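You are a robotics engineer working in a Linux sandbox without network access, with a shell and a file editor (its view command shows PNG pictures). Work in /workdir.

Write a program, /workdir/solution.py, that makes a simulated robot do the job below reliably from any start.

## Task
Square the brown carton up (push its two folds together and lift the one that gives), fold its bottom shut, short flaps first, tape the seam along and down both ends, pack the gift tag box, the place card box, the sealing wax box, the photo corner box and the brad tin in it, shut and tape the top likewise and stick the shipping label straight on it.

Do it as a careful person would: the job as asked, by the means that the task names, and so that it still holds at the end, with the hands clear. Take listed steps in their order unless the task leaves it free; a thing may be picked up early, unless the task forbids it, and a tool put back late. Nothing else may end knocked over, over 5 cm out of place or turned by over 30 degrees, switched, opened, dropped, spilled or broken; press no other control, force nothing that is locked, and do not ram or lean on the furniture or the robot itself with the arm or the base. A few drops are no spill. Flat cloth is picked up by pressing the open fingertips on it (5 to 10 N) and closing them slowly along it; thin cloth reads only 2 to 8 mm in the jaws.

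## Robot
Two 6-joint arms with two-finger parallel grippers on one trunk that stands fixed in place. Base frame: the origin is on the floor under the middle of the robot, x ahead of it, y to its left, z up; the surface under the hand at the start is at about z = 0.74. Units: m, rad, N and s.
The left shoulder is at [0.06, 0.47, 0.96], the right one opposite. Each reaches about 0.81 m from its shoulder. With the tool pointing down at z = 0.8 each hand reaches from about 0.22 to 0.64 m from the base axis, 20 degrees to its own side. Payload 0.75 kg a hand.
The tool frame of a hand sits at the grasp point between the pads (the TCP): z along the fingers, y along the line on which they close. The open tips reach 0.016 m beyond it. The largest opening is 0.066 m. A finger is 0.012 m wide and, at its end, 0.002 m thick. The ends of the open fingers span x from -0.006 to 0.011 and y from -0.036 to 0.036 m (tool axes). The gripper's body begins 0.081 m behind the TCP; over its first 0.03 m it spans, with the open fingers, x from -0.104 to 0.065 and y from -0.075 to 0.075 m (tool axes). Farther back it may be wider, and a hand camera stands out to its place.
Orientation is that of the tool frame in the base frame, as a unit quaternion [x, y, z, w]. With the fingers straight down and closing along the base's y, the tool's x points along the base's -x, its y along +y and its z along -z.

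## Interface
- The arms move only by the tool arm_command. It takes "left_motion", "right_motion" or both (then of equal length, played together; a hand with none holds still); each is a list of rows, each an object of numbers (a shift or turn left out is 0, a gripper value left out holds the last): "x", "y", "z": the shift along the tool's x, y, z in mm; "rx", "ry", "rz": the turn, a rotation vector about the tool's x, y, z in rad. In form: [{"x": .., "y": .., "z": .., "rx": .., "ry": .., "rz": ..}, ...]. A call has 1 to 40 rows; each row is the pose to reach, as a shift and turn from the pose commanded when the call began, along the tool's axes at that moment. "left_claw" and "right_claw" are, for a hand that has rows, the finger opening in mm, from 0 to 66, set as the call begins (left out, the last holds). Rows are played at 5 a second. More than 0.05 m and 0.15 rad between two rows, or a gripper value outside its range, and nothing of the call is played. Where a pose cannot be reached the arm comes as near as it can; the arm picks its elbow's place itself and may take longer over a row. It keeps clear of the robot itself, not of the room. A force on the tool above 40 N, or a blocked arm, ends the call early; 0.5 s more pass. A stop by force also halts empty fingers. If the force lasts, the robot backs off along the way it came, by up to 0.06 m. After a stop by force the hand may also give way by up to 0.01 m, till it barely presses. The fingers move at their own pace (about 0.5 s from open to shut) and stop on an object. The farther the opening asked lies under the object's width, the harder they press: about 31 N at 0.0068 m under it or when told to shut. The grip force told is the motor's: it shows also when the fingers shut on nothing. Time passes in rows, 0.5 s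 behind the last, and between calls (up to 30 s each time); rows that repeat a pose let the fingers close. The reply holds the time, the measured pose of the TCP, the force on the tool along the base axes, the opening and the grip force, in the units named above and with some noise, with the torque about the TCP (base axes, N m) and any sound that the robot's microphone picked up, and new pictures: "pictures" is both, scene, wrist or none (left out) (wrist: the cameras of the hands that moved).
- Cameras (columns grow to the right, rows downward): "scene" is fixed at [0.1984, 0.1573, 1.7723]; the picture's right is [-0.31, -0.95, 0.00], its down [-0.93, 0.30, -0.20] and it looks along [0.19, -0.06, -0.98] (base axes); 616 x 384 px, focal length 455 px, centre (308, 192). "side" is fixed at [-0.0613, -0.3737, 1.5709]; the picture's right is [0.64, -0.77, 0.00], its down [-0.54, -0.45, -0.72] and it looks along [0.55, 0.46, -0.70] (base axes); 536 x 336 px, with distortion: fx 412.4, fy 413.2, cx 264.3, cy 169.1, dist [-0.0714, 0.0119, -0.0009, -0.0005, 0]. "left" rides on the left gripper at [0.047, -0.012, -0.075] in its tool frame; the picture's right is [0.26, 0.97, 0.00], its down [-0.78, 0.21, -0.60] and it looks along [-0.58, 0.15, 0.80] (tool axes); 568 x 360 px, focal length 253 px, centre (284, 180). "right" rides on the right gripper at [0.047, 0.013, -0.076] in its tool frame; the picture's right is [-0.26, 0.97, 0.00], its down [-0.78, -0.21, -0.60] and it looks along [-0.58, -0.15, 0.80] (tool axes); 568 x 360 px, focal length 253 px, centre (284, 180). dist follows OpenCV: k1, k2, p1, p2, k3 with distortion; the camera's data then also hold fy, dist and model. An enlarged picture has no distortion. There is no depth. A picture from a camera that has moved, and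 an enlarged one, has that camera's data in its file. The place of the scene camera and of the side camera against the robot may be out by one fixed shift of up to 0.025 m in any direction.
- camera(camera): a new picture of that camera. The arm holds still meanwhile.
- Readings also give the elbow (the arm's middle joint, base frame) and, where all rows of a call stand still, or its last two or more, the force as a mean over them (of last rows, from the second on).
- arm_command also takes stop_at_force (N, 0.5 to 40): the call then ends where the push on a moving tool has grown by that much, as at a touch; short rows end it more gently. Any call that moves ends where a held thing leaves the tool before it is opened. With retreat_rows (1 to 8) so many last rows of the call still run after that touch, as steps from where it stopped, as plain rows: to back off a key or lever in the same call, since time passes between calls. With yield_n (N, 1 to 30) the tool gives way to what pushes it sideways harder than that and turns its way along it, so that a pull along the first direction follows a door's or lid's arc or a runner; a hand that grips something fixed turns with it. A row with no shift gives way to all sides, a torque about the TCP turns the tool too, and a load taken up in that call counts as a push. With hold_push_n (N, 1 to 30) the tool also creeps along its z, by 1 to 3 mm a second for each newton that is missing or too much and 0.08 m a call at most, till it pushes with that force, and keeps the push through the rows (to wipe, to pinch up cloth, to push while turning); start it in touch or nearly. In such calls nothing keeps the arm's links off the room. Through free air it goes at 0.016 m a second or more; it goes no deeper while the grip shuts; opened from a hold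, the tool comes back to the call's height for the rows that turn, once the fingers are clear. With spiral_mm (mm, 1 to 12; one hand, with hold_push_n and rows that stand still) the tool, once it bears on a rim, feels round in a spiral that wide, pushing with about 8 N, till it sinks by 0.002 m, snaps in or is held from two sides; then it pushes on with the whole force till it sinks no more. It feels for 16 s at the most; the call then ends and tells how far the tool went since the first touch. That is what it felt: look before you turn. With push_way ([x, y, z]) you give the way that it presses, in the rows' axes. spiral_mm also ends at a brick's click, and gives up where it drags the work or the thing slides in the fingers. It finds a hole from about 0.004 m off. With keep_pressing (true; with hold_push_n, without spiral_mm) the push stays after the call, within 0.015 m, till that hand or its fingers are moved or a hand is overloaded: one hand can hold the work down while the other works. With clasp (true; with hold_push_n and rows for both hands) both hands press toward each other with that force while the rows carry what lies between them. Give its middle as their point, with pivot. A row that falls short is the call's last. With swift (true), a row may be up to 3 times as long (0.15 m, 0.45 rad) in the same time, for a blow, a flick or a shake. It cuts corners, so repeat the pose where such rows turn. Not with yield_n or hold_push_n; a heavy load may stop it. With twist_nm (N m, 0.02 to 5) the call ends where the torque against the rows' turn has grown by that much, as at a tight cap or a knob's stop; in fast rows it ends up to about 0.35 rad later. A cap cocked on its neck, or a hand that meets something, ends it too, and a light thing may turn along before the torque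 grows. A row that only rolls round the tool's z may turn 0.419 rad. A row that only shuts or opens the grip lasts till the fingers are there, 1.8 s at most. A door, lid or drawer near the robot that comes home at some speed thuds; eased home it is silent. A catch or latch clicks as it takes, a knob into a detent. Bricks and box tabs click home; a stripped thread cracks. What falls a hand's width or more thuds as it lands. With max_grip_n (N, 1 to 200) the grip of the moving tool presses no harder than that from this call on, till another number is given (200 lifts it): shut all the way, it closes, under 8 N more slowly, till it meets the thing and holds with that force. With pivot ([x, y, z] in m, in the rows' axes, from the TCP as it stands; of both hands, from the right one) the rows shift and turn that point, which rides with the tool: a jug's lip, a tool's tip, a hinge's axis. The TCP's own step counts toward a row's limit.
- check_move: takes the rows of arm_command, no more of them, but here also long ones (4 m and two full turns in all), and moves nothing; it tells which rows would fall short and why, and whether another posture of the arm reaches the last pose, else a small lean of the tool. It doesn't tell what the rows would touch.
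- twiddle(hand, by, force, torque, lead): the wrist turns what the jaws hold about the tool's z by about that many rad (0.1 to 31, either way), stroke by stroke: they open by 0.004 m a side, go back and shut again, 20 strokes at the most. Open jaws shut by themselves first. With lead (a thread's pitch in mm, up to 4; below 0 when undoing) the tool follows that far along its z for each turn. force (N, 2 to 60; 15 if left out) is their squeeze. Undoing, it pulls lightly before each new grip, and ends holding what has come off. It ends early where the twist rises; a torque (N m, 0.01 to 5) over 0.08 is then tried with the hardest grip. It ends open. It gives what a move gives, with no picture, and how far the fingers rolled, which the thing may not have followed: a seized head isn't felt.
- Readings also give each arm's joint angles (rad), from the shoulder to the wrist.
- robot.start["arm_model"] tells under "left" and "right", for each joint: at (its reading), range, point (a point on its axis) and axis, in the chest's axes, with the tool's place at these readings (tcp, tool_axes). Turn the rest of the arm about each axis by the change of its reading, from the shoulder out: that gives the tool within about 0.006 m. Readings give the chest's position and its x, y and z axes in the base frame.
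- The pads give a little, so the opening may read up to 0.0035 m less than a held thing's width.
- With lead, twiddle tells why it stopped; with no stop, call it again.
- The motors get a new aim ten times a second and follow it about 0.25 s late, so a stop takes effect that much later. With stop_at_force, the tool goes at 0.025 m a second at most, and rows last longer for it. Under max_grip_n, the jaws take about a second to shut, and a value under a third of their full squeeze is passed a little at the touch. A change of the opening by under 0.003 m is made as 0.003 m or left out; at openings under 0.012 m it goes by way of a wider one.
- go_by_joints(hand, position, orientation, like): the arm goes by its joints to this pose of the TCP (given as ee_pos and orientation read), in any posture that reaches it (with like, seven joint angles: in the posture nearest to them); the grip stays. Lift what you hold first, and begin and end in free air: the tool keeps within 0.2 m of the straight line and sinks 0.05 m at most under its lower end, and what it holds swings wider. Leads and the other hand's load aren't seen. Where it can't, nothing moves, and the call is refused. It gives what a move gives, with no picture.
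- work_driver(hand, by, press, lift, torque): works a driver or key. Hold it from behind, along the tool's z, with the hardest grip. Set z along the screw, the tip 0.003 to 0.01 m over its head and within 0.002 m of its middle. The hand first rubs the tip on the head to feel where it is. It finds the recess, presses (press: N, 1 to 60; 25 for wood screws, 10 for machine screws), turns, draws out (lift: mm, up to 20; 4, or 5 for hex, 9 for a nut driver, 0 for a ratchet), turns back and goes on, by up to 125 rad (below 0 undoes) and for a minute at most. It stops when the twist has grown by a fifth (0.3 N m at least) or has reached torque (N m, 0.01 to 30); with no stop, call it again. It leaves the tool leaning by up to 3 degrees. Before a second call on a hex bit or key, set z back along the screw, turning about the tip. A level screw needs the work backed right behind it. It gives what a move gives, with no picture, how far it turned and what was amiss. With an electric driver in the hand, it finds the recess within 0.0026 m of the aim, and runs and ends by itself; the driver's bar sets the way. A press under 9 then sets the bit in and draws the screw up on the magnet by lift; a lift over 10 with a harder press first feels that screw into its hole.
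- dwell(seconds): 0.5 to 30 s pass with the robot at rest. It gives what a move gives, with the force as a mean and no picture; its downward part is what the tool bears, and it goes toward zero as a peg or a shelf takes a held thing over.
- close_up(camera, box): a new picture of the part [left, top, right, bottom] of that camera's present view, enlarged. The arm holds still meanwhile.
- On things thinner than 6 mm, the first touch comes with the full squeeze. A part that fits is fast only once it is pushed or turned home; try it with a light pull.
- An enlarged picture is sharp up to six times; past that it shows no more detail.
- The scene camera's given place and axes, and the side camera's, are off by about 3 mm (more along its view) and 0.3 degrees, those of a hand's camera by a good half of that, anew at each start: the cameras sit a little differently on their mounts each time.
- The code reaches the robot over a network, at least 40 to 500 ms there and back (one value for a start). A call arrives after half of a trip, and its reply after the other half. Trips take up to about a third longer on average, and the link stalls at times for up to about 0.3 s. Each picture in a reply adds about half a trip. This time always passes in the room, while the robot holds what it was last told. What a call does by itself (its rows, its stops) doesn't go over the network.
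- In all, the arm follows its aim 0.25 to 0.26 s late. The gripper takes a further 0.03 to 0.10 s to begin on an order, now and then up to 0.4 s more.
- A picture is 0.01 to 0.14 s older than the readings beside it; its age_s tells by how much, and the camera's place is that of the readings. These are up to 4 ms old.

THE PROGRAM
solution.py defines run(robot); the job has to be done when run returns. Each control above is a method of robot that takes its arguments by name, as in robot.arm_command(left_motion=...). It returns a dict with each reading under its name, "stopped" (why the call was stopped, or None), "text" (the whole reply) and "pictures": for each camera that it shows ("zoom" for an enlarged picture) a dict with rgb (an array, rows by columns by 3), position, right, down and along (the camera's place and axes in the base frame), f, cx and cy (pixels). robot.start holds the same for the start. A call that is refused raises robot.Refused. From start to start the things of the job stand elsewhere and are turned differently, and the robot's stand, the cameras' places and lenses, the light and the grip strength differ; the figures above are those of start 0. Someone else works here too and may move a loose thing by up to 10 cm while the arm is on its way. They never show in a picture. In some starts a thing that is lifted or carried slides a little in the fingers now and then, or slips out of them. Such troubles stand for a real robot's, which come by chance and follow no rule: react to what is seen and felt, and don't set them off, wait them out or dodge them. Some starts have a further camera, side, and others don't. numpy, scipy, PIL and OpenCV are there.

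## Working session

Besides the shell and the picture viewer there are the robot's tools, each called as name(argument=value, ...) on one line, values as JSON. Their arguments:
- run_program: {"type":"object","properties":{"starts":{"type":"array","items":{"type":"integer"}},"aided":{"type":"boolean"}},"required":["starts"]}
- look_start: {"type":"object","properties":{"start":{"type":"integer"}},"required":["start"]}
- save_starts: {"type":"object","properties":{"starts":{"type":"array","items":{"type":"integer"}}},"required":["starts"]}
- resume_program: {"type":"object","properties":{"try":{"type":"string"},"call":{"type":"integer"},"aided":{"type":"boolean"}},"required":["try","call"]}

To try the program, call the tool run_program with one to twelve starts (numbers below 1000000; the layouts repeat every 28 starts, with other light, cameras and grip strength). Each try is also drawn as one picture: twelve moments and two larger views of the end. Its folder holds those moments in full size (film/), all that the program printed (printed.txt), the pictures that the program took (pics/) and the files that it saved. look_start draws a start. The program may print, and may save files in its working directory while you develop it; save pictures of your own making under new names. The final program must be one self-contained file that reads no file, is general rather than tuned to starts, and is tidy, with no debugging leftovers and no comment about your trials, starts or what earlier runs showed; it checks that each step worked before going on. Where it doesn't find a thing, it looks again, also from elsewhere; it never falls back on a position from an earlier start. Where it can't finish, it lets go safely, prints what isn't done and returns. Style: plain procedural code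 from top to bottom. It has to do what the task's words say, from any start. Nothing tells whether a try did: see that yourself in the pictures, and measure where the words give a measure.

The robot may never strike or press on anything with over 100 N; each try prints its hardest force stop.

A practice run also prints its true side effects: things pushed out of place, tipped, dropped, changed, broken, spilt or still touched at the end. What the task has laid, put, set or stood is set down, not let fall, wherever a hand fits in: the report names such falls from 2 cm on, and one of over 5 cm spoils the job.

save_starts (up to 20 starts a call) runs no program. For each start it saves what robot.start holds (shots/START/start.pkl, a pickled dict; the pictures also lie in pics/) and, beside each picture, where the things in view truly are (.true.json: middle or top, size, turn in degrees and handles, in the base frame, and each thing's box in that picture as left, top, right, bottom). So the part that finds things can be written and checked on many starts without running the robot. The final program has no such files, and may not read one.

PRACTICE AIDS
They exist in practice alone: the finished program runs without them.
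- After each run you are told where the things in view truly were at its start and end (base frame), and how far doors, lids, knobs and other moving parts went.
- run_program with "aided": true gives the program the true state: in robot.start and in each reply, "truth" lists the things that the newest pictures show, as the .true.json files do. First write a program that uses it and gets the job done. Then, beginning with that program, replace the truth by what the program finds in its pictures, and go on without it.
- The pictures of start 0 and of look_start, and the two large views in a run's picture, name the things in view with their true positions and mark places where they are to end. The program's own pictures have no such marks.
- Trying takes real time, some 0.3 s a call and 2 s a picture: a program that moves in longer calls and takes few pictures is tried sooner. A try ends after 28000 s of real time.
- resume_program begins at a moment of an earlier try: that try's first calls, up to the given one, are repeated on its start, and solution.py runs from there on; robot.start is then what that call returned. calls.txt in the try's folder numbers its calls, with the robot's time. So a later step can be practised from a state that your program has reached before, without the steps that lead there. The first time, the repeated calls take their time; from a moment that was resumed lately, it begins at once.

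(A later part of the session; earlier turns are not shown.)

```bash
cd /workdir && sed 's/push \[0. 0. 0.\] //' runs/172_start150/moves.txt | tail -10; cat src/p7_taping.py
```

```text
 136.9 87 r [ 461 -120  868] err [ 0.5 -0.2  1.6] F [-0.  0. -7.] w34.1
 137.8 88 r [ 461 -120  868] err [0.1 1.3 1.3] F [2. 0. 3.] w34.1
 139.8 89 l [430 123 863] err [ 9.6 11.7 -0.3] F [-10.  20.  11.] w33.0
 139.8 89 r [457 -86 864] err [ 16.  -12.5   4.5] F [ -7. -17.  10.] w34.5
 145.3 90 l [481 146 923] err [ 7.2 14.6 -6.7] F [-12.  15.   4.] w34.1
 145.3 90 r [481 -53 923] err [ 12.5 -15.9  -4.8] F [-10. -18.   2.] w33.9
 148.6 91 l [481 185 860] err [-0.1  0.1  0. ] F [11. -4. -9.] w34.1
 148.6 91 r [481 -92 860] err [-0.6  0.3 -0. ] F [10.  5. -8.] w34.1
 150.3 92 l [481 200 990] err [ 0.1  1.2 -2.7] F [-2. -1. -6.] w34.1
 150.3 92 r [ 481 -107  990] err [-0.7  1.8  0.6] F [ 0. -0. -7.] w34.1


# ------------------------------------------------------------------ the tape gun

# The gun's frame sits in its roller: x runs up the handle, y toward the roll and z along the roller.
GUN = dict(runs=0, tries=0)     # how it rests or sits in the hand, where it belongs, and how often the strip in hand has been run
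GUN_GRIP = inverse(tip(np.array([0.18, 0.033, 0.026]), frame(Z, -X)))
GUN_ROLL = np.array([0.106, 0.06, 0])
GUN_BODY = np.vstack([disc(0, 0, 0.0125, (-0.029, 0.029)), disc(*GUN_ROLL[:2], 0.053, (-0.029, 0.022)),
                      corners((0.2, 0.25, 0.297), (0.022, 0.044), (-0.012, 0.012))])
# For each way that it may come to rest: how far it is rolled and pitched, and the roll that tips it into the next better one.
GUN_RESTS = {'flat': (0, 0, 0), 'on its back': (90, 7, -50), 'face down': (180, 0, -75),
             **{f'on its roll at {pitch} degrees': (-90, pitch, 50) for pitch in range(-21, 52, 12)}}
GUN_WEIGHT, GUN_CENTRE, SHOULDER_TORQUE = 4.2, np.array([0.133, 0.045, 0]), 14.6
# With the forearm level and the gun over its place, the wrist swings from the posture that picks it up to the one that tapes.
CARRY = np.array([[yaw, lift, 1.72 - lift, 1.57, bend, -1.57] for yaw, lift, bend in ((0.25, 0.15, 1.5), (0.42, -0.05, 0.45), (0.72, -0.08, -0.45))])
# The roller's way, as (along the seam, over the top, lean of the handle).
TO_WALL = [(-0.18, 0.04, -15), (-0.15, -0.01, -60), (-0.143, -0.037, -60), (-0.135, -0.035, -60)]
UP_WALL = [(-0.126, -0.034, -60), (-0.126, -0.015, -63), (-0.126, 0.035, -63)]
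TO_TOP = [(-0.108, 0.035, 5), (-0.101, 0.0125, 5)]
ALONG_TOP = [(-0.055, 0.0125, 5), (0.04, 0.0125, 5)]
TEAR_OFF = [(0.03, 0.055, 0), (-0.065, 0.06, 0)]


def rolling(spot, stations, grip):
    """The tool poses that put the gun's roller at these stations."""
    a, n = heading(spot[2]), heading(spot[2] - 90)
    return [pose(on_top(spot, along - 0.003, 0, up), frame(n, Z * np.cos(lean * DEG) + a * np.sin(lean * DEG))) @ inverse(grip)
            for along, up, lean in stations]


def resting_gun(spot, rest='flat'):
    """The gun's frame when the middle of its roll is over this spot."""
    roll, pitch, _ = GUN_RESTS[rest]
    R = rot(X, roll * DEG) @ rot(Z, pitch * DEG) @ np.diag([-1, 1, -1])
    return placed(spot, TABLE - (GUN_BODY @ R[2]).min()) @ pose(-(R @ GUN_ROLL) * [1, 1, 0], R)


def holding(spot, along=0.09):
    """The left hand's open fingers keep both long flaps down, ahead of the strip, turned so that the wrist is never straight."""
    point = on_top(spot, along, 0, 0.002)
    askew = wrap(spot[2] + 180 - bearing(point - SHOULDER['left']), 360)
    return tip(point, tool(spot[2] + 180 + np.clip(7 - askew, 0, 10), 52))


def gun_spare(path, skip, grip=GUN_GRIP):
    """How much the right arm has to spare on this joint path with the gun in its hand: in joints, strength and room."""
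    poses = [forward('right', q) for q in path]
    strain = 0
    for q, T in zip(path, poses):
        lever = apply(T @ grip, GUN_CENTRE) - SHOULDER['right']
        strain = max(strain, abs(torques('right', q)[0][1]) + GUN_WEIGHT * lever @ heading(q[0] / DEG))
    body, skip = np.vstack([apply(T @ grip, GUN_BODY) for T in poses]), skip + ('table',)
    return [min(slack(q - ARM['right']['offset']) for q in path) - 0.04, np.abs(path[:, 4]).min() - 0.15, 0.1 * (SHOULDER_TORQUE - strain),
            8 * room('right', poses, 0.022, skip), 8 * clearance(body, skip)]


def taping_path(spot):
    way = rolling(spot, TO_WALL + UP_WALL + TO_TOP + ALONG_TOP + TEAR_OFF, gripped([4, 0, 5, 3]))
    found = [postures('right', T) for T in way]
    if not all(found):
        raise Failed('the seam is out of reach')
    return np.array([min(both, key=lambda q: q[4]) for both in found])


def taping_spare(spot):
    """What there is to spare in all the steps that are done with the carton at this spot."""
    try:
        path = taping_path(spot)
    except Failed:
        return [-1]
    skip = ('carton',)
    grasping = apply(resting_gun(SPOT['tape gun']) @ inverse(GUN_GRIP), hand_points('right', 0.05))
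    return (gun_spare(path, ('carton', 'tape gun')) + [2 * (spot[0] - STATE['mat'][0] + 0.195), 0.3 - 0.02 * abs(spot[2] - 133)]
            + [4 * clearance(disc(*spot[:2], 0.137, (0.745,)), ('table', 'carton')) - 0.02]
            + [5 * distance(grasping, spot, LENGTH / 2, BREADTH / 2, 1) - 0.03]
            + [max(spare(hand, way[:2] + way[-3:], 0.066, skip) for way in crease_ways(spot, hand)[::2]) for hand in SIDE]
            + [max(spare(hand, way, 0, skip) for way in long_flap_ways(spot, hand, (95,))[:2]) for hand in SIDE]
            + [max(spare(hand, way[1:], 0, skip) for way in swinging_ways(hand, spot, spot - 95 * Z, spot[2], LENGTH / 2)[1:3])
               for hand in SIDE]
            + [spare('left', [T], 0.066, skip) + 0.05 for T in (holding(spot), holding(spot, 0), drag_way([spot])[1])])


def plan_taping():
    """Choose where the carton is shut and taped."""
    starts = [(x, y, turn) for x in (0.36, 0.39, 0.42) for y in (-0.07, -0.03, 0.01, 0.05) for turn in (128, 138)]
    PLACE['taping'] = best_plan(taping_spare, starts, [0.02, 0.02, 6])


def raising(spot, askew, pull, sideways, turn):
    """The gun is stood up on its front end, which is drawn along the table only while the gun is fairly flat."""
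    lying, grasp, foot = resting_gun(spot), inverse(GUN_GRIP)[:3, 3], 0.029 * Z

    def axes(t):
        return rot(Z, (askew + turn * t * t) * DEG) @ rot(heading(spot[2] + 90 - sideways), 78 * t * DEG) @ lying[:3, :3]

    first, last = (apply(lying, grasp) - pull * t * heading(spot[2]) + axes(t) @ (foot - grasp) for t in (0, 1))
    way = []
    for t in np.linspace(0, 1, 16):
        p = first + (last - first) * min(1, 1.8 * t) - axes(t) @ foot
        way.append(pose(np.r_[p[:2], TABLE - 0.001 - (GUN_BODY @ axes(t)[2]).min()], axes(t)))
    return [shifted(way[0], 0.08 * Z)] + way + [shifted(way[-1], 0.07 * Z)]


def carry_stops(q):
    """The stops on the way to taping, for a wrist that is bent to the side that it is at these joint angles."""
    return CARRY * np.where([0, 0, 0, 1, 0, 1], np.sign(q[3]), 1)


def plan_raising(spot, grip):
    """The right arm's joint path from over the lying gun to where the gun hangs from the hand, and what it has to spare there."""
    behind = bearing(np.r_[spot[:2], 0] - SHOULDER['right']) - spot[2] - 180

    def path_of(x, step=1.0):
        way = [T @ inverse(grip) for T in raising(spot, *x)]
        side = np.sign(wrap(x[0] - x[2] + x[3] - behind, 360))
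        start = nearest('right', way[0], np.array([0.4, 0.4, 1.8, 0, 1, -1.8 * side]))
        return [start] + [trace({'right': nearest('right', a, start)}, {'right': [b]}, step, 1)['right'] for a, b in zip(way, way[1:])]

    def margins(x):
        try:
            path = np.vstack(path_of(x))
        except Failed:
            return [-1]
        path = np.vstack([path, np.linspace(path[-1], carry_stops(path[-1])[0], 6)])
        return gun_spare(path, ('tape gun',), grip) + [0.2 - 0.006 * abs(x[0]), 0.4 - 2 * x[1]]

    turns = sorted(wrap(behind + np.array([65, 85, 105, -65, -85, -105]), 360), key=abs)[:3]
    starts = [(askew * np.sign(turn), pull, -20 * np.sign(turn), turn - 20 * np.sign(turn))
              for askew in (0, 12) for pull in (-0.02, 0.02, 0.06) for turn in turns]
    best = best_plan(margins, starts, [5, 0.02, 12, 12])
    margin = min(margins(best))
    return path_of(best, 0.015) if margin > -1 else None, margin


def bear(weight):
    """The right arm takes over so much of the gun's weight."""
    grip = gripped(GUN['seat'])
    ARM['right']['load'] = (apply(grip, GUN_CENTRE) * (weight == GUN_WEIGHT), weight * Z)
    ARM['right']['held'] = apply(grip, GUN_BODY) if weight else np.zeros((0, 3))


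def gripped(x):
    """The gun's frame in the hand's, if it has pitched and twisted by x[:2] degrees and slid by x[2:] mm."""
    return pose([x[2] / 1000, 0, x[3] / 1000], rot(Z, x[1] * DEG) @ rot(Y, -x[0] * DEG)) @ GUN_GRIP


def gun_parts(picture, T):
    """The blue handle and hub, the orange roll and the shiny side plate, which may show any colour; nearer ones last."""
    eye = apply(inverse(T), picture['pose'][:3, 3])
    handle = np.vstack([corners((0.172, 0.29), (0.022, 0.044), (-0.0145, 0.0145)), corners((0.167, 0.294), (0.026, 0.04), (-0.01, 0.01))])
    parts = [(2, disc(0.106, 0.06, 0.053, (-0.024, 0.024))), (1, disc(0.106, 0.06, 0.035, (0.024 * np.sign(eye[2]),)))]
    parts.insert(2 * int(eye[0] > 0.16), (1, handle))
    if eye[2] > 0.027:
        parts.append((3, np.vstack([disc(0, 0, 0.015, (0.027,)), disc(0.106, 0.06, 0.03, (0.027,)), corners((0.19,), (0.02, 0.046), (0.027,))])))
    return [(number, apply(T, points)) for number, points in parts]


def fit_grip(pictures, T, guess):
    clues = [[clue(picture, names) for names in ('blue', 'orange wood')] for picture in pictures]
    for picture, fields in zip(pictures, clues):
        image = paint(picture, gun_parts(picture, T @ gripped(guess)))
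        for number, weight in enumerate((1, 0.4)):
            fields[number] = fields[number] * weight / (np.count_nonzero(image == number + 1) + 2000)

    def score(x):
        seen = sum(agreement(picture, gun_parts(picture, T @ gripped(x)), fields)[0] for picture, fields in zip(pictures, clues))
        return seen - 0.002 * np.sum(np.minimum(((x - [guess[0], 0, guess[2], guess[3]]) / [15, 1.5, 10, 4]) ** 2, [25, 400, 25, 25]))

    slid = max((guess + [pitch, 0, along, out] for pitch in (-12, 0, 12) for along in (0, 30, 60, 90) for out in (0, 16, 32)), key=score)
    x = max((climb(score, start, [4, 1, 4, 2], 2) for start in (guess, guess + [10, 0, 0, 0], slid)), key=score)
    return minimize(lambda y: -score(y), x, method='Nelder-Mead', options=dict(initial_simplex=x + 2 * np.eye(5, 4), maxfev=150)).x


def see_grip():
    """See how the gun sits in the hand. Tells whether that is still as before."""
    T, before = actual('right'), GUN['seat']
    if not 0.012 < width('right') < 0.032:
        bear(0)
        raise Failed('the tape gun has left the hand')
    GUN['seat'] = fit_grip([take('right'), look_at(apply(T @ gripped(before), GUN_BODY), 0.06)], T, before) * [1, 0, 1, 1]
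    bear(GUN_WEIGHT)
    return np.abs(GUN['seat'] - before).max() < 8


def check_grip():
    see_grip()
    if (np.abs(GUN['seat']) > [14, 1, 28, 16]).any():
        raise Failed('the tape gun has slid in the hand')


def fit_gun(pictures, rest, guess, reach):
    """How well the gun matches these pictures if it rests in this way, and its spot."""
    clues = [unhidden(picture) * [clue(picture, 'blue'), clue(picture, 'orange') + share(picture, 'wood card')] for picture in pictures]

    def model(picture, spot):
        T = resting_gun(spot, rest)
        return gun_parts(picture, T) + [(2, apply(T, disc(0, 0, 0.0125, (-0.024, 0.024))))] * ('on its' in rest)

    def score(spot):
        return sum(agreement(picture, model(picture, spot), fields)[0] for picture, fields in zip(pictures, clues))

    spot = scan(pictures[0], lambda x: model(pictures[0], x), clues[0], np.array(guess, float), reach, np.arange(-180, 180, 10))
    spot = climb(score, spot, [0.008, 0.008, 5])
    return score(spot), spot, rest


def search_gun():
    """Find the gun after a fall, however it has come to rest."""
    def best(pictures, guess, reach):
        return max((fit_gun(pictures, rest, guess, reach) for rest in GUN_RESTS), key=lambda fit: fit[0])

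    park()
    see_carton()
    middle = np.r_[STATE['mat'] - [0, 0.2], 0]
    for step in None, (-0.1, -0.25), (0.1, -0.15), (-0.1, 0.05), (0.1, 0.1):
        wide = look_down(middle[:2] + step) if step else look_at(around(middle, 0.35), 0)
        spot = best([wide], middle, 0.45)[1]
        BLOCKS['tape gun'] = [part_of(spot, -0.03, 0, 0.17, 0.07, 0.9)]
        park()
        pictures = [look_at(around(spot, 0.18), 0)]
        score, spot, rest = best(pictures, spot, 0.06)
        if score > 800:
            break
    else:
        raise Failed('the tape gun is not to be seen')
    _, spot, GUN['rest'] = best(pictures + [look_down(spot)], spot, 0.06)
    park()
    remember('tape gun', spot)
    if GUN['rest'] != 'flat':
        BLOCKS['tape gun'] = [bounding(spot, part) for part in np.split(apply(resting_gun(spot, GUN['rest']), GUN_BODY), (32, 64))]


def look_for_gun():
    """Tells whether the gun lies flat where it belongs. If someone has moved it from there, it belongs where it lies now."""
    spot, match = glance('tape gun', SPOT['tape gun'], 0.13, 40)
    if match > 0.65:
        GUN['rest'] = 'flat'
        remember('tape gun', spot)
    else:
        search_gun()
    spot = SPOT['tape gun']
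    if 'place' not in GUN or GUN['rest'] == 'flat' and apart(spot, GUN.get('left at', spot)) > 0.02:
        GUN['place'] = spot
    shift, turn = gap(*[resting_gun(x, rest) @ pose(GUN_CENTRE) for x, rest in ((spot, GUN['rest']), (GUN['place'], 'flat'))])
    GUN.pop('left at', None)
    if shift < 0.028 and turn < 20 * DEG:
        GUN['left at'] = spot
    return 'left at' in GUN


def pick_gun():
    for _ in range(5):
        (over, down, *up, away), _ = plan_raising(SPOT['tape gun'], GUN_GRIP)
        travel('right', over)
        jaws(right=0.05)
        if still_in_view('tape gun', 'right'):
            GUN.pop('left at', None)
            play({'right': down})
            settle('right')
            jaws(right=0)
            if 0.018 < width('right') < 0.027:
                break
            jaws(right=0.05)
            play({'right': np.vstack([down[::-1], over])})
        park('right')
        look_for_gun()
    else:
        raise Failed('the tape gun could not be picked up')
    GUN['seat'] = np.array([0., 0, 4, 2])
    del BLOCKS['tape gun']
    bear(3)
    play({'right': np.vstack(up)})
    bear(GUN_WEIGHT)
    play({'right': away})
    check_grip()
    for q in carry_stops(away[-1]):
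        hop('right', q)
    check_grip()


def put_gun_back():
    """Lay the gun down where it belongs, however it now sits in the hand."""
    if ARM['right']['q'][3] < 0 < ARM['right']['q'][4]:
        for q in carry_stops(ARM['right']['q']):
            hop('right', q)
    if ARM['right']['q'][4] < 0:
        travel('right', CARRY[2])
        hop('right', CARRY[1])
        hop('right', CARRY[0])
    see_grip()
    for _ in range(3):
        (over, down, *up, away), _ = plan_raising(GUN['place'], gripped(GUN['seat']))
        hop('right', away[-1])
        if see_grip():
            break
        rise('right', by=0.06)
    play({'right': away[::-1]})
    bear(3)
    play({'right': np.vstack([down[-1], *up])[::-1]})
    bear(0)
    jaws(right=0.05)
    play({'right': np.vstack([down[::-1], over])})
    remember('tape gun', GUN['place'])
    park('right')


def handle_of(spot, rest):
    """Where the fingertips take the handle of the resting gun from above."""
    p = apply(resting_gun(spot, rest), [0.22, 0.033, 0])
    return np.r_[p[:2], max(p[2] - 0.011, TABLE + 0.006)]


def handling_ways(moves):
    """Ways to take the resting gun by its handle, make these moves with it and leave it."""
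    ways = []
    for tilt in 0, 25, -25:
        for flip in 0, 180:
            grasp = tip(handle_of(SPOT['tape gun'], GUN['rest']), tool(SPOT['tape gun'][2] + flip, tilt))
            hand = apply(grasp, hand_points('right', 0.05))
            if min(distance(hand, *box) for box in BLOCKS['tape gun'][:-1]) > 0.003:
                way = [shifted(T @ grasp, max(0, TABLE + 0.003 - apply(T, hand)[:, 2].min()) * Z) for T in moves]
                out = way[-1] @ pose(-0.05 * Z)
                ways.append([shifted(way[0], 0.09 * Z)] + way + [out, shifted(out, 0.1 * Z)])
    return ways


def about(point, axis, angle):
    return pose(point, rot(axis, angle * DEG)) @ pose(-point)


def astray(spot):
    """How far a spot is from the gun's place."""
    return apart(np.r_[spot[:2], wrap(spot[2] - GUN['place'][2], 360)], np.r_[GUN['place'][:2], 0])


def gun_move(x, tipping):
    """Draw the gun along the table by x[:2] and turn it by x[2]; then, if asked, roll it over by its handle until it tips.

    Gives the hand's way, what there is to spare for the hand and for the gun, and the spot at which the gun ends up."""
    spot, rest, skip = SPOT['tape gun'], GUN['rest'], ('table', 'tape gun')
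    handle, roll = handle_of(spot, rest), GUN_RESTS[rest][2] * tipping
    edge = np.r_[handle[:2], TABLE] - 0.02 * np.sign(roll) * heading(spot[2] + 90)
    moves = [shifted(about(handle, Z, t * x[2]), t * np.r_[x[:2], 0]) for t in np.linspace(0, 1, 5)]
    moves += [moves[-1] @ about(edge, heading(spot[2]), angle) for angle in [*np.linspace(0, roll, 5)[1:], 90 * np.sign(roll)]]
    way, guns = choose('right', handling_ways(moves[:-1]), 0.05, skip), [T @ resting_gun(spot, rest) for T in moves]
    free = [clearance(apply(T, GUN_BODY), skip) for T in guns]
    margins = [spare('right', way, 0.05, skip), 8 * (min(free[1:]) - min(0, free[0])),
               8 * (apply(guns[-1], GUN_CENTRE)[0] - STATE['mat'][0] + 0.215)]
    return way, margins, np.r_[apply(guns[-1], GUN_ROLL)[:2], bearing(-guns[-1][:3, 0])]


def plan_gun_move(tipping):
    """The move that takes the gun the nearest to its place without meeting anything."""
    def worth(x):
        _, margins, end = gun_move(x, tipping)
        return np.minimum(margins, 0.05) - 0.2 * astray(end)

    spot = SPOT['tape gun']
    home = np.r_[(handle_of(GUN['place'], 'flat') - handle_of(spot, GUN['rest']))[:2], wrap(GUN['place'][2] - spot[2], 360)]
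    starts = [home, *corners((-0.08, 0, 0.08), (-0.08, 0, 0.08), (-50, 0, 50)), *(home * [a, a, b] for a in (0.5, 1) for b in (0, 0.5))]
    return gun_move(best_plan(worth, starts, [0.03, 0.03, 20]), tipping)


def handle_gun(way):
    approach('right', way, 0.05)
    go(0.008, right=way[1])
    jaws(right=0)
    if not 0.012 < width('right') < 0.036:
        raise Failed('the hand has missed the handle of the tape gun')
    go(0.01, 0.06, right=way[2:-2])
    jaws(right=0.05)
    go(0.015, right=way[-2:])
    park('right')


def nudge_gun():
    """Push the gun by its roll toward its place, as far as there is room."""
    spot = SPOT['tape gun']
    body, middle, home = apply(resting_gun(spot, GUN['rest']), GUN_BODY), np.r_[spot[:2], 0.775], np.r_[(GUN['place'] - spot)[:2], 0]

    def room_for(move):
        start = middle - 0.075 * unit(move)
        return min(0.005, clearance(start[None]) - 0.008, 0.71 - np.linalg.norm((start - SHOULDER['right'])[:2]),
                   *(clearance(body + t * move, ('table', 'tape gun')) for t in (0.5, 1)))

    move = max((length * heading(bearing(home) + turn) for length in (0.1, 0.07, 0.04) for turn in (0, -30, 30, -60, 60)), key=room_for)
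    nudge('right', middle - 0.075 * unit(move), move + 0.02 * unit(move), 'tape gun')
    remember('tape gun', spot + move)


def tidy_gun():
    """See that the gun lies flat where it belongs. The more tries that takes, the less room is asked for."""
    while not look_for_gun():
        if GUN['tries'] == 12:
            raise Failed('the tape gun could not be put back')
        least, flat = -0.03 * GUN['tries'], GUN['rest'] == 'flat'
        GUN['tries'] += 1
        see_carton()
        way, margins, end = plan_gun_move(not flat)
        stuck = min(margins) < least or flat and astray(end) > 0.03
        if stuck and flat and plan_raising(SPOT['tape gun'], GUN_GRIP)[1] > least:
            pick_gun()
            put_gun_back()
        elif stuck and SPOT['tape gun'][1] < SPOT['carton'][1] and apart(SPOT['carton'], PLACE['middle']) > 0.07:
            swing_to(PLACE['middle'])
        else:
            if stuck and not flat:
                way, margins, end = plan_gun_move(False)
            if margins[0] < least / 2 - 0.03:
                nudge_gun()
            else:
                handle_gun(way)
                remember('tape gun', end)
    GUN['tries'] = 0


# ------------------------------------------------------------------ taping

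def press(hand, T, force):
    """Come down on the carton at this pose and stay there, pressing."""
    go(0.015, **{hand: shifted(T, 0.018 * Z)})
    push(hand, -Z)
    go(0.01, **{hand: T})
    push(hand, -force * Z)
    go(hold=2, **{hand: T})


def roll(stations, step, force=(0, 0, 0)):
    """Take the gun's roller through these stations, pressing with this force."""
    grip = gripped(GUN['seat'])
    push('right', force, grip[:3, 3])
    go(step, right=rolling(SPOT['carton'], stations, grip))


def run_tape():
    """One strip, up the right-hand end wall and along most of the seam, while the left hand holds the carton.

    It first holds it in the middle, so that the roller can't tip it, and later makes way for the roller."""
    approach('left', [shifted(holding(SPOT['carton']), up * Z) for up in (0.1, 0)], 0.066)
    if not still_there():
        raise Failed('the carton has been moved')
    spot, a = SPOT['carton'], heading(SPOT['carton'][2])
    go(left=shifted(holding(spot, 0.005), 0.09 * Z))
    press('left', holding(spot, 0.005), 12)
    expect_carton(STATE['stance'], spot, [90] * 4)
    travel('right', taping_path(spot)[0])
    roll(TO_WALL[:2], 0.03)
    check_grip()
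    GUN['runs'] += 1
    roll(TO_WALL[2:], 0.008)
    settle('right')
    for force in (3, 4, 5):
        roll(UP_WALL[:1], 0.004, force * a)
    for _ in range(3):
        beyond = (fingertip('right') - apply(aim('right'), FINGERTIP)) @ a
        if beyond < 0.004:
            break
        SPOT['carton'][:2] += min(beyond - 0.002, 0.007) * a[:2]
        roll(UP_WALL[:1], 0.004, 5 * a)
    roll(UP_WALL[1:], 0.005, 4.5 * a)
    roll(TO_TOP[:1], 0.01)
    see_grip()
    roll(TO_TOP[1:], 0.005)
    roll(ALONG_TOP[:1], 0.008, -6 * Z)
    rise('left', by=0.018)
    press('left', holding(spot), 12)
    roll(ALONG_TOP[1:], 0.008, -6 * Z)
    roll(TEAR_OFF, 0.01)
    see_grip()
    travel('right', CARRY[2])
    rise('left', by=0.06)
    park('left')


def contrast(picture, places):
    """How much redder, bluer and lighter the carton is near its middle than beside it: for both sides, at each (along, up)."""
    def tones(acrosses):
        points = np.array([[on_top(SPOT['carton'], along, across, up) for across in acrosses] for along, up in places])
        return np.median([sample(picture, image, points, np.nan) for image in colours(picture)], axis=2)

    return np.array([tones(side * np.linspace(0.004, 0.016, 4)) - tones(side * np.linspace(0.04, 0.056, 5)) for side in (1, -1)])


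def strip_holds():
    """Look at the strip: on the seam with the scene camera, on the end wall with the right hand's.

    Tape is less blue than the card, unless it shines; the gap between open flaps is dark."""
    spot = see_carton()
    seam = contrast(look_at(around(spot, 0.13, 0.91), 0), [(along, 0) for along in np.arange(-0.105, 0.02, 0.01)])
    views = [[tip(on_top(spot, 0.0003 * turn - 0.16, -0.0007 * turn, 0.03), tool(spot[2] - turn, tilt))]
             for turn in (0, 25, 50) for tilt in (25, 10)]
    approach('right', choose('right', views, 0.066), 0.066)
    wall = contrast(take('right'), [(-LENGTH / 2, up) for up in np.arange(-0.032, -0.007, 0.004)])
    park('right')
    on_seam = (np.linalg.norm(seam, axis=1) > 0.045) & (seam[:, 2] > -0.33)
    return on_seam.all(0).mean() > 0.65 and (wall[:, 1] < -0.13).any(0).mean() > 0.8


def line_up():
    """See that the carton stands where it is taped, and nowhere that the right arm is too weak for."""
    for _ in range(3):
        if apart(see_carton(), PLACE['taping']) > 0.03:
            swing_to(PLACE['taping'])
        if gun_spare(taping_path(SPOT['carton']), ())[2] > 0:
            return
        PLACE['taping'] = PLACE['taping'] - [0.003, 0, 4]
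        swing_to(PLACE['taping'])


def lay_strip():
    while not (GUN['runs'] and strip_holds()):
        if GUN['runs'] == 3:
            STATE['doubts'].append('a strip of tape does not seem to hold')
            break
        tidy_gun()
        line_up()
        pick_gun()
        run_tape()
        put_gun_back()
    GUN['runs'] = 0
    for _ in range(3):
        if not attempt(tidy_gun):
            break
        let_go()


def turn_round():
    turn_to(PLACE['taping'] - [0, 0, 180])
    expect_carton(STATE['stance'], SPOT['carton'][:3] + [0, 0, 180])
```

```bash
cd /workdir && ./mk && ls tmp/extra.py 2>&1 | tail -1
```

```text
ls: cannot access 'tmp/extra.py': No such file or directory
```

run_program(starts=[169,170,171,172,173,174,175,178,179,187,192,196])

```text
start 169: the program ran to its end; ended at 1458 s after 848 calls; force stops 0; side effects: none; picture: runs/173_start169/film.png
truly, at the start (base frame, m): brown carton middle [0.418, 0.033, 0.742], turned -77.0 degrees; gift tag box middle [0.518, 0.333, 0.759], turned -92.0 degrees; brown carton inside top [0.377, 0.023, 0.818], turned -77.0 degrees; place card box middle [0.52, 0.243, 0.76], turned -86.0 degrees; sealing wax box middle [0.383, 0.33, 0.757], turned -86.0 degrees; photo corner box middle [0.41, 0.241, 0.758], turned -92.0 degrees; brad tin middle [0.33, 0.239, 0.756], turned -89.0 degrees; shipping label middle [0.352, -0.47, 0.815], turned -78.0 degrees; brown carton back bottom flap middle [0.368, -0.133, 0.751], turned to 0.0 degrees (shut 90.0, open 0.0); brown carton back wall middle [0.452, -0.113, 0.751], turned to 178.0 degrees (shut 90.0, open 0.0); brown carton front bottom flap middle [0.334, 0.013, 0.742], turned to 0.0 degrees (shut 90.0, open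 0.0); brown carton left bottom flap middle [0.33, 0.048, 0.748], turned to 0.0 degrees (shut 90.0, open 0.0); brown carton left wall middle [0.41, 0.067, 0.748], turned to 2.0 degrees (shut 90.0, open 0.0); brown carton back top flap middle [0.536, -0.094, 0.751], turned to 0.0 degrees (shut 90.0, open 0.0); order tray middle [0.434, 0.286, 0.745], turned -89.0 degrees; brown carton front top flap middle [0.502, 0.052, 0.742], turned to 0.0 degrees (shut 90.0, open 0.0)
truly, at the end (base frame, m): brown carton middle [0.386, 0.083, 0.79], turned -21.0 degrees; gift tag box middle [0.331, 0.005, 0.76], turned 160.0 degrees; brown carton inside top [0.359, 0.011, 0.748], turned -21.0 degrees; place card box middle [0.355, 0.005, 0.787], turned 161.0 degrees; sealing wax box middle [0.381, -0.013, 0.758], turned 160.0 degrees; photo corner box middle [0.368, 0.029, 0.815], turned 160.0 degrees; brad tin middle [0.349, -0.025, 0.813], turned 162.0 degrees; shipping label middle [0.357, -0.006, 0.84], turned -112.0 degrees; label feeder middle [0.377, -0.465, 0.777], turned -78.0 degrees; checked napkin middle [0.609, -0.634, 0.76], its own corners [[0.537, -0.585, 0.741], [0.578, -0.693, 0.741], [0.577, -0.67, 0.778], [0.665, -0.513, 0.743]], 22% lying open
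truly, parts that move: brown carton back bottom flap turns from 90 (shut) to 0 (open) degrees: 0 at the start, -1.5 to 90.6 on the way, 90 at the end; brown carton back wall turns from 90 (shut) to 0 (open) degrees: 178 at the start, 55.9 to 178 on the way, 92.6 at the end; brown carton front bottom flap turns from 90 (shut) to 0 (open) degrees: 0 at the start, -1.4 to 90.5 on the way, 90 at the end; brown carton left bottom flap turns from 90 (shut) to 0 (open) degrees: 0 at the start, 0 to 163.3 on the way, 89.7 at the end; brown carton left wall turns from 90 (shut) to 0 (open) degrees: 2 at the start, 2 to 124.1 on the way, 87.4 at the end; brown carton back top flap turns from 90 (shut) to 0 (open) degrees: 0 at the start, 0 to 90.4 on the way, 90.3 at the end; brown carton front top flap turns from 90 (shut) to 0 (open) degrees: 0 at the start, -0.3 to 90.4 on the way, 90.4 at the end; brown carton left top flap turns from 90 (shut) to 0 (open) degrees: 0 at the start, 0 to 159.7 on the way, 94.2 at the end
DONE []

start 170: the program ran to its end; ended at 1420 s after 845 calls; force stops 0; side effects: none; picture: runs/173_start170/film.png
truly, at the start (base frame, m): brown carton middle [0.413, 0.141, 0.742], turned -96.0 degrees; gift tag box middle [0.502, 0.438, 0.759], turned -91.0 degrees; brown carton inside top [0.371, 0.145, 0.818], turned -96.0 degrees; place card box middle [0.505, 0.349, 0.76], turned -85.0 degrees; sealing wax box middle [0.367, 0.433, 0.757], turned -85.0 degrees; photo corner box middle [0.395, 0.344, 0.758], turned -91.0 degrees; brad tin middle [0.315, 0.341, 0.756], turned -88.0 degrees; shipping label middle [0.409, -0.374, 0.815], turned -106.0 degrees; brown carton back bottom flap middle [0.312, 0.001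, 0.751], turned to 0.0 degrees (shut 90.0, open 0.0); brown carton back wall middle [0.398, -0.008, 0.751], turned to 178.0 degrees (shut 90.0, open 0.0); brown carton front bottom flap middle [0.327, 0.15, 0.742], turned to 0.0 degrees (shut 90.0, open 0.0); brown carton left bottom flap middle [0.334, 0.184, 0.748], turned to 0.0 degrees (shut 90.0, open 0.0); brown carton back top flap middle [0.484, -0.017, 0.751], turned to 0.0 degrees (shut 90.0, open 0.0); brown carton left wall middle [0.416, 0.176, 0.748], turned to 2.0 degrees (shut 90.0, open 0.0); brown carton front top flap middle [0.499, 0.133, 0.742], turned to 0.0 degrees (shut 90.0, open 0.0); brown carton left top flap middle [0.498, 0.168, 0.748], turned to 0.0 degrees (shut 90.0, open 0.0)
truly, at the end (base frame, m): brown carton middle [0.386, 0.143, 0.79], turned -19.0 degrees; gift tag box middle [0.335, 0.063, 0.76], turned 163.0 degrees; brown carton inside top [0.361, 0.071, 0.748], turned -19.0 degrees; place card box middle [0.359, 0.069, 0.787], turned 163.0 degrees; sealing wax box middle [0.384, 0.048, 0.758], turned 163.0 degrees; photo corner box middle [0.368, 0.091, 0.815], turned 163.0 degrees; brad tin middle [0.353, 0.033, 0.813], turned 169.0 degrees; shipping label middle [0.359, 0.054, 0.84], turned -110.0 degrees; label feeder middle [0.434, -0.381, 0.777], turned -106.0 degrees
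truly, parts that move: brown carton back bottom flap turns from 90 (shut) to 0 (open) degrees: 0 at the start, -1.5 to 90.6 on the way, 90 at the end; brown carton back wall turns from 90 (shut) to 0 (open) degrees: 178 at the start, 54.5 to 178 on the way, 92.6 at the end; brown carton front bottom flap turns from 90 (shut) to 0 (open) degrees: 0 at the start, -1.4 to 90.5 on the way, 90 at the end; brown carton left bottom flap turns from 90 (shut) to 0 (open) degrees: 0 at the start, 0 to 164.1 on the way, 89.7 at the end; brown carton back top flap turns from 90 (shut) to 0 (open) degrees: 0 at the start, -0.8 to 90.4 on the way, 90.4 at the end; brown carton left wall turns from 90 (shut) to 0 (open) degrees: 2 at the start, 2 to 125.5 on the way, 87.4 at the end; brown carton front top flap turns from 90 (shut) to 0 (open) degrees: 0 at the start, -0.5 to 90.5 on the way, 90.5 at the end; brown carton left top flap turns from 90 (shut) to 0 (open) degrees: 0 at the start, 0 to 168.6 on the way, 97.2 at the end
DONE []

start 171: the program ran to its end; ended at 1501 s after 895 calls; force stops 0; side effects: none; picture: runs/173_start171/film.png
truly, at the start (base frame, m): brown carton middle [0.384, 0.128, 0.742], turned -77.0 degrees; gift tag box middle [0.52, 0.437, 0.759], turned -92.0 degrees; brown carton inside top [0.343, 0.118, 0.818], turned -77.0 degrees; place card box middle [0.522, 0.347, 0.76], turned -86.0 degrees; sealing wax box middle [0.385, 0.434, 0.757], turned -86.0 degrees; photo corner box middle [0.412, 0.344, 0.758], turned -92.0 degrees; brad tin middle [0.332, 0.342, 0.756], turned -89.0 degrees; shipping label middle [0.397, -0.362, 0.815], turned -98.0 degrees; brown carton back bottom flap middle [0.334, -0.038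, 0.751], turned to 0.0 degrees (shut 90.0, open 0.0); brown carton front bottom flap middle [0.3, 0.108, 0.742], turned to 0.0 degrees (shut 90.0, open 0.0); brown carton back wall middle [0.418, -0.018, 0.751], turned to 178.0 degrees (shut 90.0, open 0.0); brown carton left bottom flap middle [0.296, 0.143, 0.748], turned to 0.0 degrees (shut 90.0, open 0.0); brown carton left wall middle [0.376, 0.162, 0.748], turned to 2.0 degrees (shut 90.0, open 0.0); brown carton back top flap middle [0.502, 0.002, 0.751], turned to 0.0 degrees (shut 90.0, open 0.0); blue tape gun middle [0.41, -0.184, 0.769], turned -11.0 degrees; brown carton front top flap middle [0.468, 0.148, 0.742], turned to 0.0 degrees (shut 90.0, open 0.0)
truly, at the end (base frame, m): brown carton middle [0.388, 0.146, 0.79], turned -22.0 degrees; gift tag box middle [0.333, 0.067, 0.76], turned 160.0 degrees; brown carton inside top [0.359, 0.075, 0.748], turned -22.0 degrees; place card box middle [0.358, 0.07, 0.787], turned 160.0 degrees; sealing wax box middle [0.383, 0.051, 0.758], turned 160.0 degrees; photo corner box middle [0.368, 0.093, 0.815], turned 160.0 degrees; brad tin middle [0.349, 0.04, 0.813], turned 163.0 degrees; shipping label middle [0.355, 0.06, 0.84], turned -111.0 degrees; label feeder middle [0.423, -0.366, 0.777], turned -98.0 degrees
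truly, parts that move: brown carton back bottom flap turns from 90 (shut) to 0 (open) degrees: 0 at the start, -1.5 to 90.6 on the way, 90 at the end; brown carton front bottom flap turns from 90 (shut) to 0 (open) degrees: 0 at the start, -1.4 to 90.6 on the way, 90 at the end; brown carton back wall turns from 90 (shut) to 0 (open) degrees: 178 at the start, 57 to 178 on the way, 92.6 at the end; brown carton left bottom flap turns from 90 (shut) to 0 (open) degrees: 0 at the start, 0 to 162.6 on the way, 89.7 at the end; brown carton left wall turns from 90 (shut) to 0 (open) degrees: 2 at the start, 2 to 123 on the way, 87.4 at the end; brown carton back top flap turns from 90 (shut) to 0 (open) degrees: 0 at the start, -0.4 to 90.4 on the way, 90.4 at the end; brown carton front top flap turns from 90 (shut) to 0 (open) degrees: 0 at the start, -0.3 to 90.4 on the way, 90.4 at the end; brown carton left top flap turns from 90 (shut) to 0 (open) degrees: 0 at the start, 0 to 161.2 on the way, 93.2 at the end
FAILED lay_strip lay_strip Failed the tape gun has left the hand ['lay_strip:2196', 'pick_gun:1954', 'check_grip:1865', 'see_grip:2663', 'see_grip:1858']
DONE []

start 172: the program ran to its end; ended at 1374 s after 862 calls; force stops 0; side effects: none; picture: runs/173_start172/film.png
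truly, at the start (base frame, m): brown carton middle [0.448, 0.06, 0.742], turned -87.0 degrees; gift tag box middle [0.52, 0.39, 0.759], turned -93.0 degrees; brown carton inside top [0.406, 0.058, 0.818], turned -87.0 degrees; place card box middle [0.52, 0.3, 0.76], turned -87.0 degrees; sealing wax box middle [0.385, 0.39, 0.757], turned -87.0 degrees; photo corner box middle [0.41, 0.3, 0.758], turned -93.0 degrees; brad tin middle [0.33, 0.3, 0.756], turned -90.0 degrees; shipping label middle [0.345, -0.457, 0.815], turned -67.0 degrees; brown carton back bottom flap middle [0.37, -0.094, 0.751], turned to 0.0 degrees (shut 90.0, open 0.0); brown carton front bottom flap middle [0.362, 0.055, 0.742], turned to 0.0 degrees (shut 90.0, open 0.0); brown carton left bottom flap middle [0.364, 0.09, 0.748], turned to 0.0 degrees (shut 90.0, open 0.0); brown carton back wall middle [0.456, -0.09, 0.751], turned to 178.0 degrees (shut 90.0, open 0.0); brown carton left wall middle [0.446, 0.095, 0.748], turned to 2.0 degrees (shut 90.0, open 0.0); order tray middle [0.435, 0.345, 0.745], turned -90.0 degrees; brown carton back top flap middle [0.542, -0.085, 0.751], turned to 0.0 degrees (shut 90.0, open 0.0); brown carton front top flap middle [0.534, 0.064, 0.742], turned to 0.0 degrees (shut 90.0, open 0.0)
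truly, at the end (base frame, m): brown carton middle [0.384, 0.116, 0.79], turned -19.0 degrees; gift tag box middle [0.334, 0.034, 0.76], turned 162.0 degrees; brown carton inside top [0.359, 0.043, 0.748], turned -19.0 degrees; place card box middle [0.358, 0.037, 0.787], turned 163.0 degrees; sealing wax box middle [0.384, 0.024, 0.758], turned 163.0 degrees; photo corner box middle [0.369, 0.061, 0.815], turned 163.0 degrees; brad tin middle [0.354, 0.01, 0.813], turned 163.0 degrees; shipping label middle [0.355, 0.026, 0.84], turned -109.0 degrees; label feeder middle [0.369, -0.447, 0.777], turned -67.0 degrees
truly, parts that move: brown carton back bottom flap turns from 90 (shut) to 0 (open) degrees: 0 at the start, -1.5 to 90.5 on the way, 90 at the end; brown carton front bottom flap turns from 90 (shut) to 0 (open) degrees: 0 at the start, -1.4 to 90.5 on the way, 90 at the end; brown carton left bottom flap turns from 90 (shut) to 0 (open) degrees: 0 at the start, 0 to 163.9 on the way, 89.7 at the end; brown carton back wall turns from 90 (shut) to 0 (open) degrees: 178 at the start, 56.2 to 178 on the way, 92.6 at the end; brown carton left wall turns from 90 (shut) to 0 (open) degrees: 2 at the start, 2 to 123.8 on the way, 87.4 at the end; brown carton back top flap turns from 90 (shut) to 0 (open) degrees: 0 at the start, -1.3 to 90.6 on the way, 90.5 at the end; brown carton front top flap turns from 90 (shut) to 0 (open) degrees: 0 at the start, -0.4 to 90.6 on the way, 90.5 at the end; brown carton left top flap turns from 90 (shut) to 0 (open) degrees: 0 at the start, 0 to 166.5 on the way, 98.5 at the end
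DONE []

start 173: the program ran to its end; ended at 1382 s after 863 calls; force stops 0; side effects: none; picture: runs/173_start173/film.png
truly, at the start (base frame, m): brown carton middle [0.43, 0.09, 0.742], turned -90.0 degrees; gift tag box middle [0.52, 0.39, 0.759], turned -93.0 degrees; brown carton inside top [0.388, 0.09, 0.818], turned -90.0 degrees; place card box middle [0.52, 0.3, 0.76], turned -87.0 degrees; sealing wax box middle [0.385, 0.39, 0.757], turned -87.0 degrees; photo corner box middle [0.41, 0.3, 0.758], turned -93.0 degrees; brad tin middle [0.33, 0.3, 0.756], turned -90.0 degrees; shipping label middle [0.414, -0.425, 0.815], turned -90.0 degrees; order tray middle [0.435, 0.345, 0.745], turned -90.0 degrees; brown carton back bottom flap middle [0.344, -0.06, 0.751], turned to 0.0 degrees (shut 90.0, open 0.0); brown carton front bottom flap middle [0.344, 0.09, 0.742], turned to 0.0 degrees (shut 90.0, open 0.0); brown carton back wall middle [0.43, -0.06, 0.751], turned to 178.0 degrees (shut 90.0, open 0.0); brown carton left bottom flap middle [0.348, 0.125, 0.748], turned to 0.0 degrees (shut 90.0, open 0.0); brown carton left wall middle [0.43, 0.125, 0.748], turned to 2.0 degrees (shut 90.0, open 0.0); brown carton left top flap middle [0.513, 0.125, 0.748], turned to 0.0 degrees (shut 90.0, open 0.0); brown carton back top flap middle [0.517, -0.06, 0.751], turned to 0.0 degrees (shut 90.0, open 0.0)
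truly, at the end (base frame, m): brown carton middle [0.401, 0.134, 0.79], turned -21.0 degrees; gift tag box middle [0.346, 0.055, 0.76], turned 159.0 degrees; brown carton inside top [0.373, 0.063, 0.748], turned -21.0 degrees; place card box middle [0.37, 0.056, 0.787], turned 161.0 degrees; sealing wax box middle [0.396, 0.04, 0.758], turned 160.0 degrees; photo corner box middle [0.381, 0.079, 0.815], turned 160.0 degrees; brad tin middle [0.364, 0.029, 0.813], turned 159.0 degrees; shipping label middle [0.369, 0.049, 0.84], turned -111.0 degrees; label feeder middle [0.44, -0.425, 0.777], turned -90.0 degrees
truly, parts that move: brown carton back bottom flap turns from 90 (shut) to 0 (open) degrees: 0 at the start, -1.5 to 90.5 on the way, 90 at the end; brown carton front bottom flap turns from 90 (shut) to 0 (open) degrees: 0 at the start, -1.4 to 90.5 on the way, 90 at the end; brown carton back wall turns from 90 (shut) to 0 (open) degrees: 178 at the start, 55.9 to 178 on the way, 92.6 at the end; brown carton left bottom flap turns from 90 (shut) to 0 (open) degrees: 0 at the start, 0 to 164 on the way, 89.7 at the end; brown carton left wall turns from 90 (shut) to 0 (open) degrees: 2 at the start, 2 to 124.1 on the way, 87.4 at the end; brown carton left top flap turns from 90 (shut) to 0 (open) degrees: 0 at the start, 0 to 161.6 on the way, 92.4 at the end; brown carton back top flap turns from 90 (shut) to 0 (open) degrees: 0 at the start, 0 to 90.4 on the way, 90.4 at the end; brown carton front top flap turns from 90 (shut) to 0 (open) degrees: 0 at the start, -0.5 to 90.4 on the way, 90.4 at the end
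DONE []

start 174: the program ran to its end; ended at 1396 s after 837 calls; force stops 0; side effects: none; picture: runs/173_start174/film.png
truly, at the start (base frame, m): brown carton middle [0.428, 0.015, 0.742], turned -76.0 degrees; gift tag box middle [0.579, 0.325, 0.759], turned -93.0 degrees; brown carton inside top [0.387, 0.005, 0.818], turned -76.0 degrees; place card box middle [0.578, 0.235, 0.76], turned -87.0 degrees; sealing wax box middle [0.444, 0.326, 0.757], turned -87.0 degrees; photo corner box middle [0.468, 0.236, 0.758], turned -93.0 degrees; brad tin middle [0.388, 0.236, 0.756], turned -90.0 degrees; shipping label middle [0.439, -0.502, 0.815], turned -94.0 degrees; brown carton back bottom flap middle [0.38, -0.151, 0.751], turned to 0.0 degrees (shut 90.0, open 0.0); brown carton front bottom flap middle [0.344, -0.006, 0.742], turned to 0.0 degrees (shut 90.0, open 0.0); brown carton back wall middle [0.463, -0.131, 0.751], turned to 178.0 degrees (shut 90.0, open 0.0); brown carton left bottom flap middle [0.339, 0.029, 0.748], turned to 0.0 degrees (shut 90.0, open 0.0); order tray middle [0.493, 0.28, 0.745], turned -90.0 degrees; brown carton left wall middle [0.42, 0.049, 0.748], turned to 2.0 degrees (shut 90.0, open 0.0); brown carton left top flap middle [0.5, 0.069, 0.748], turned to 0.0 degrees (shut 90.0, open 0.0); brown carton back top flap middle [0.547, -0.11, 0.751], turned to 0.0 degrees (shut 90.0, open 0.0)
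truly, at the end (base frame, m): brown carton middle [0.41, 0.089, 0.79], turned -20.0 degrees; gift tag box middle [0.356, 0.009, 0.76], turned 161.0 degrees; brown carton inside top [0.383, 0.017, 0.748], turned -20.0 degrees; place card box middle [0.38, 0.01, 0.787], turned 162.0 degrees; sealing wax box middle [0.407, -0.007, 0.758], turned 161.0 degrees; photo corner box middle [0.392, 0.036, 0.815], turned 162.0 degrees; brad tin middle [0.379, -0.017, 0.812], turned -174.0 degrees; shipping label middle [0.379, 0.001, 0.84], turned -111.0 degrees; label feeder middle [0.465, -0.504, 0.777], turned -94.0 degrees
truly, parts that move: brown carton back bottom flap turns from 90 (shut) to 0 (open) degrees: 0 at the start, -1.5 to 90.5 on the way, 90 at the end; brown carton front bottom flap turns from 90 (shut) to 0 (open) degrees: 0 at the start, -1.4 to 90.4 on the way, 90 at the end; brown carton back wall turns from 90 (shut) to 0 (open) degrees: 178 at the start, 55.6 to 178 on the way, 92.5 at the end; brown carton left bottom flap turns from 90 (shut) to 0 (open) degrees: 0 at the start, 0 to 160 on the way, 89.7 at the end; brown carton left wall turns from 90 (shut) to 0 (open) degrees: 2 at the start, 2 to 124.4 on the way, 87.5 at the end; brown carton left top flap turns from 90 (shut) to 0 (open) degrees: 0 at the start, 0 to 167 on the way, 96.9 at the end; brown carton back top flap turns from 90 (shut) to 0 (open) degrees: 0 at the start, -0.8 to 90.5 on the way, 90.4 at the end; brown carton front top flap turns from 90 (shut) to 0 (open) degrees: 0 at the start, 0 to 90.5 on the way, 90.5 at the end
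DONE []

start 175: the program ran to its end; ended at 1467 s after 883 calls; force stops 1, the hardest at 40 N; side effects: none; picture: runs/173_start175/film.png
truly, at the start (base frame, m): brown carton middle [0.423, 0.044, 0.742], turned -101.0 degrees; gift tag box middle [0.475, 0.331, 0.759], turned -93.0 degrees; brown carton inside top [0.381, 0.052, 0.818], turned -101.0 degrees; place card box middle [0.475, 0.241, 0.76], turned -87.0 degrees; sealing wax box middle [0.34, 0.331, 0.757], turned -87.0 degrees; photo corner box middle [0.365, 0.241, 0.758], turned -93.0 degrees; brad tin middle [0.285, 0.242, 0.756], turned -90.0 degrees; shipping label middle [0.36, -0.463, 0.815], turned -125.0 degrees; brown carton back bottom flap middle [0.31, -0.087, 0.751], turned to 0.0 degrees (shut 90.0, open 0.0); brown carton right bottom flap middle [0.307, -0.122, 0.744], turned to -0.0 degrees (shut 90.0, open 0.0); brown carton back wall middle [0.394, -0.103, 0.751], turned to 178.0 degrees (shut 90.0, open 0.0); brown carton front bottom flap middle [0.338, 0.06, 0.742], turned to 0.0 degrees (shut 90.0, open 0.0); brown carton left bottom flap middle [0.348, 0.094, 0.748], turned to 0.0 degrees (shut 90.0, open 0.0); brown carton back top flap middle [0.479, -0.12, 0.751], turned to 0.0 degrees (shut 90.0, open 0.0); brown carton left wall middle [0.429, 0.078, 0.748], turned to 2.0 degrees (shut 90.0, open 0.0); order tray middle [0.39, 0.286, 0.745], turned -90.0 degrees
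truly, at the end (base frame, m): brown carton middle [0.389, 0.1, 0.79], turned -21.0 degrees; gift tag box middle [0.336, 0.022, 0.76], turned 162.0 degrees; brown carton inside top [0.361, 0.029, 0.748], turned -21.0 degrees; place card box middle [0.357, 0.025, 0.787], turned 160.0 degrees; sealing wax box middle [0.388, 0.007, 0.758], turned 161.0 degrees; photo corner box middle [0.374, 0.046, 0.814], turned 159.0 degrees; brad tin middle [0.35, -0.003, 0.813], turned 159.0 degrees; shipping label middle [0.355, 0.01, 0.84], turned -112.0 degrees; label feeder middle [0.381, -0.478, 0.777], turned -125.0 degrees; checked napkin middle [0.609, -0.634, 0.76], its own corners [[0.537, -0.585, 0.741], [0.578, -0.693, 0.741], [0.577, -0.67, 0.778], [0.665, -0.513, 0.743]], 22% lying open
truly, parts that move: brown carton back bottom flap turns from 90 (shut) to 0 (open) degrees: 0 at the start, -1.4 to 90.9 on the way, 90 at the end; brown carton right bottom flap turns from 90 (shut) to 0 (open) degrees: -0 at the start, -0 to 166.7 on the way, 89.7 at the end; brown carton back wall turns from 90 (shut) to 0 (open) degrees: 178 at the start, 55.7 to 178 on the way, 92.6 at the end; brown carton front bottom flap turns from 90 (shut) to 0 (open) degrees: 0 at the start, -1.4 to 90.8 on the way, 90 at the end; brown carton left bottom flap turns from 90 (shut) to 0 (open) degrees: 0 at the start, 0 to 163.5 on the way, 89.7 at the end; brown carton back top flap turns from 90 (shut) to 0 (open) degrees: 0 at the start, 0 to 90.4 on the way, 90.4 at the end; brown carton left wall turns from 90 (shut) to 0 (open) degrees: 2 at the start, 2 to 124.3 on the way, 87.4 at the end; brown carton front top flap turns from 90 (shut) to 0 (open) degrees: 0 at the start, -0.3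 to 90.4 on the way, 90.4 at the end
FAILED lay_strip4 lay_strip Failed stopped in row 1 (right hand): the force on the tool passed its limit at 40 N (t ['lay_strip:2196', 'pick_gun:1939', 'jaws:563', 'play:2645', 'play:403', 'carry_on:416']
DONE []

start 178: the program ran to its end; ended at 1415 s after 865 calls; force stops 0; side effects: none; picture: runs/173_start178/film.png
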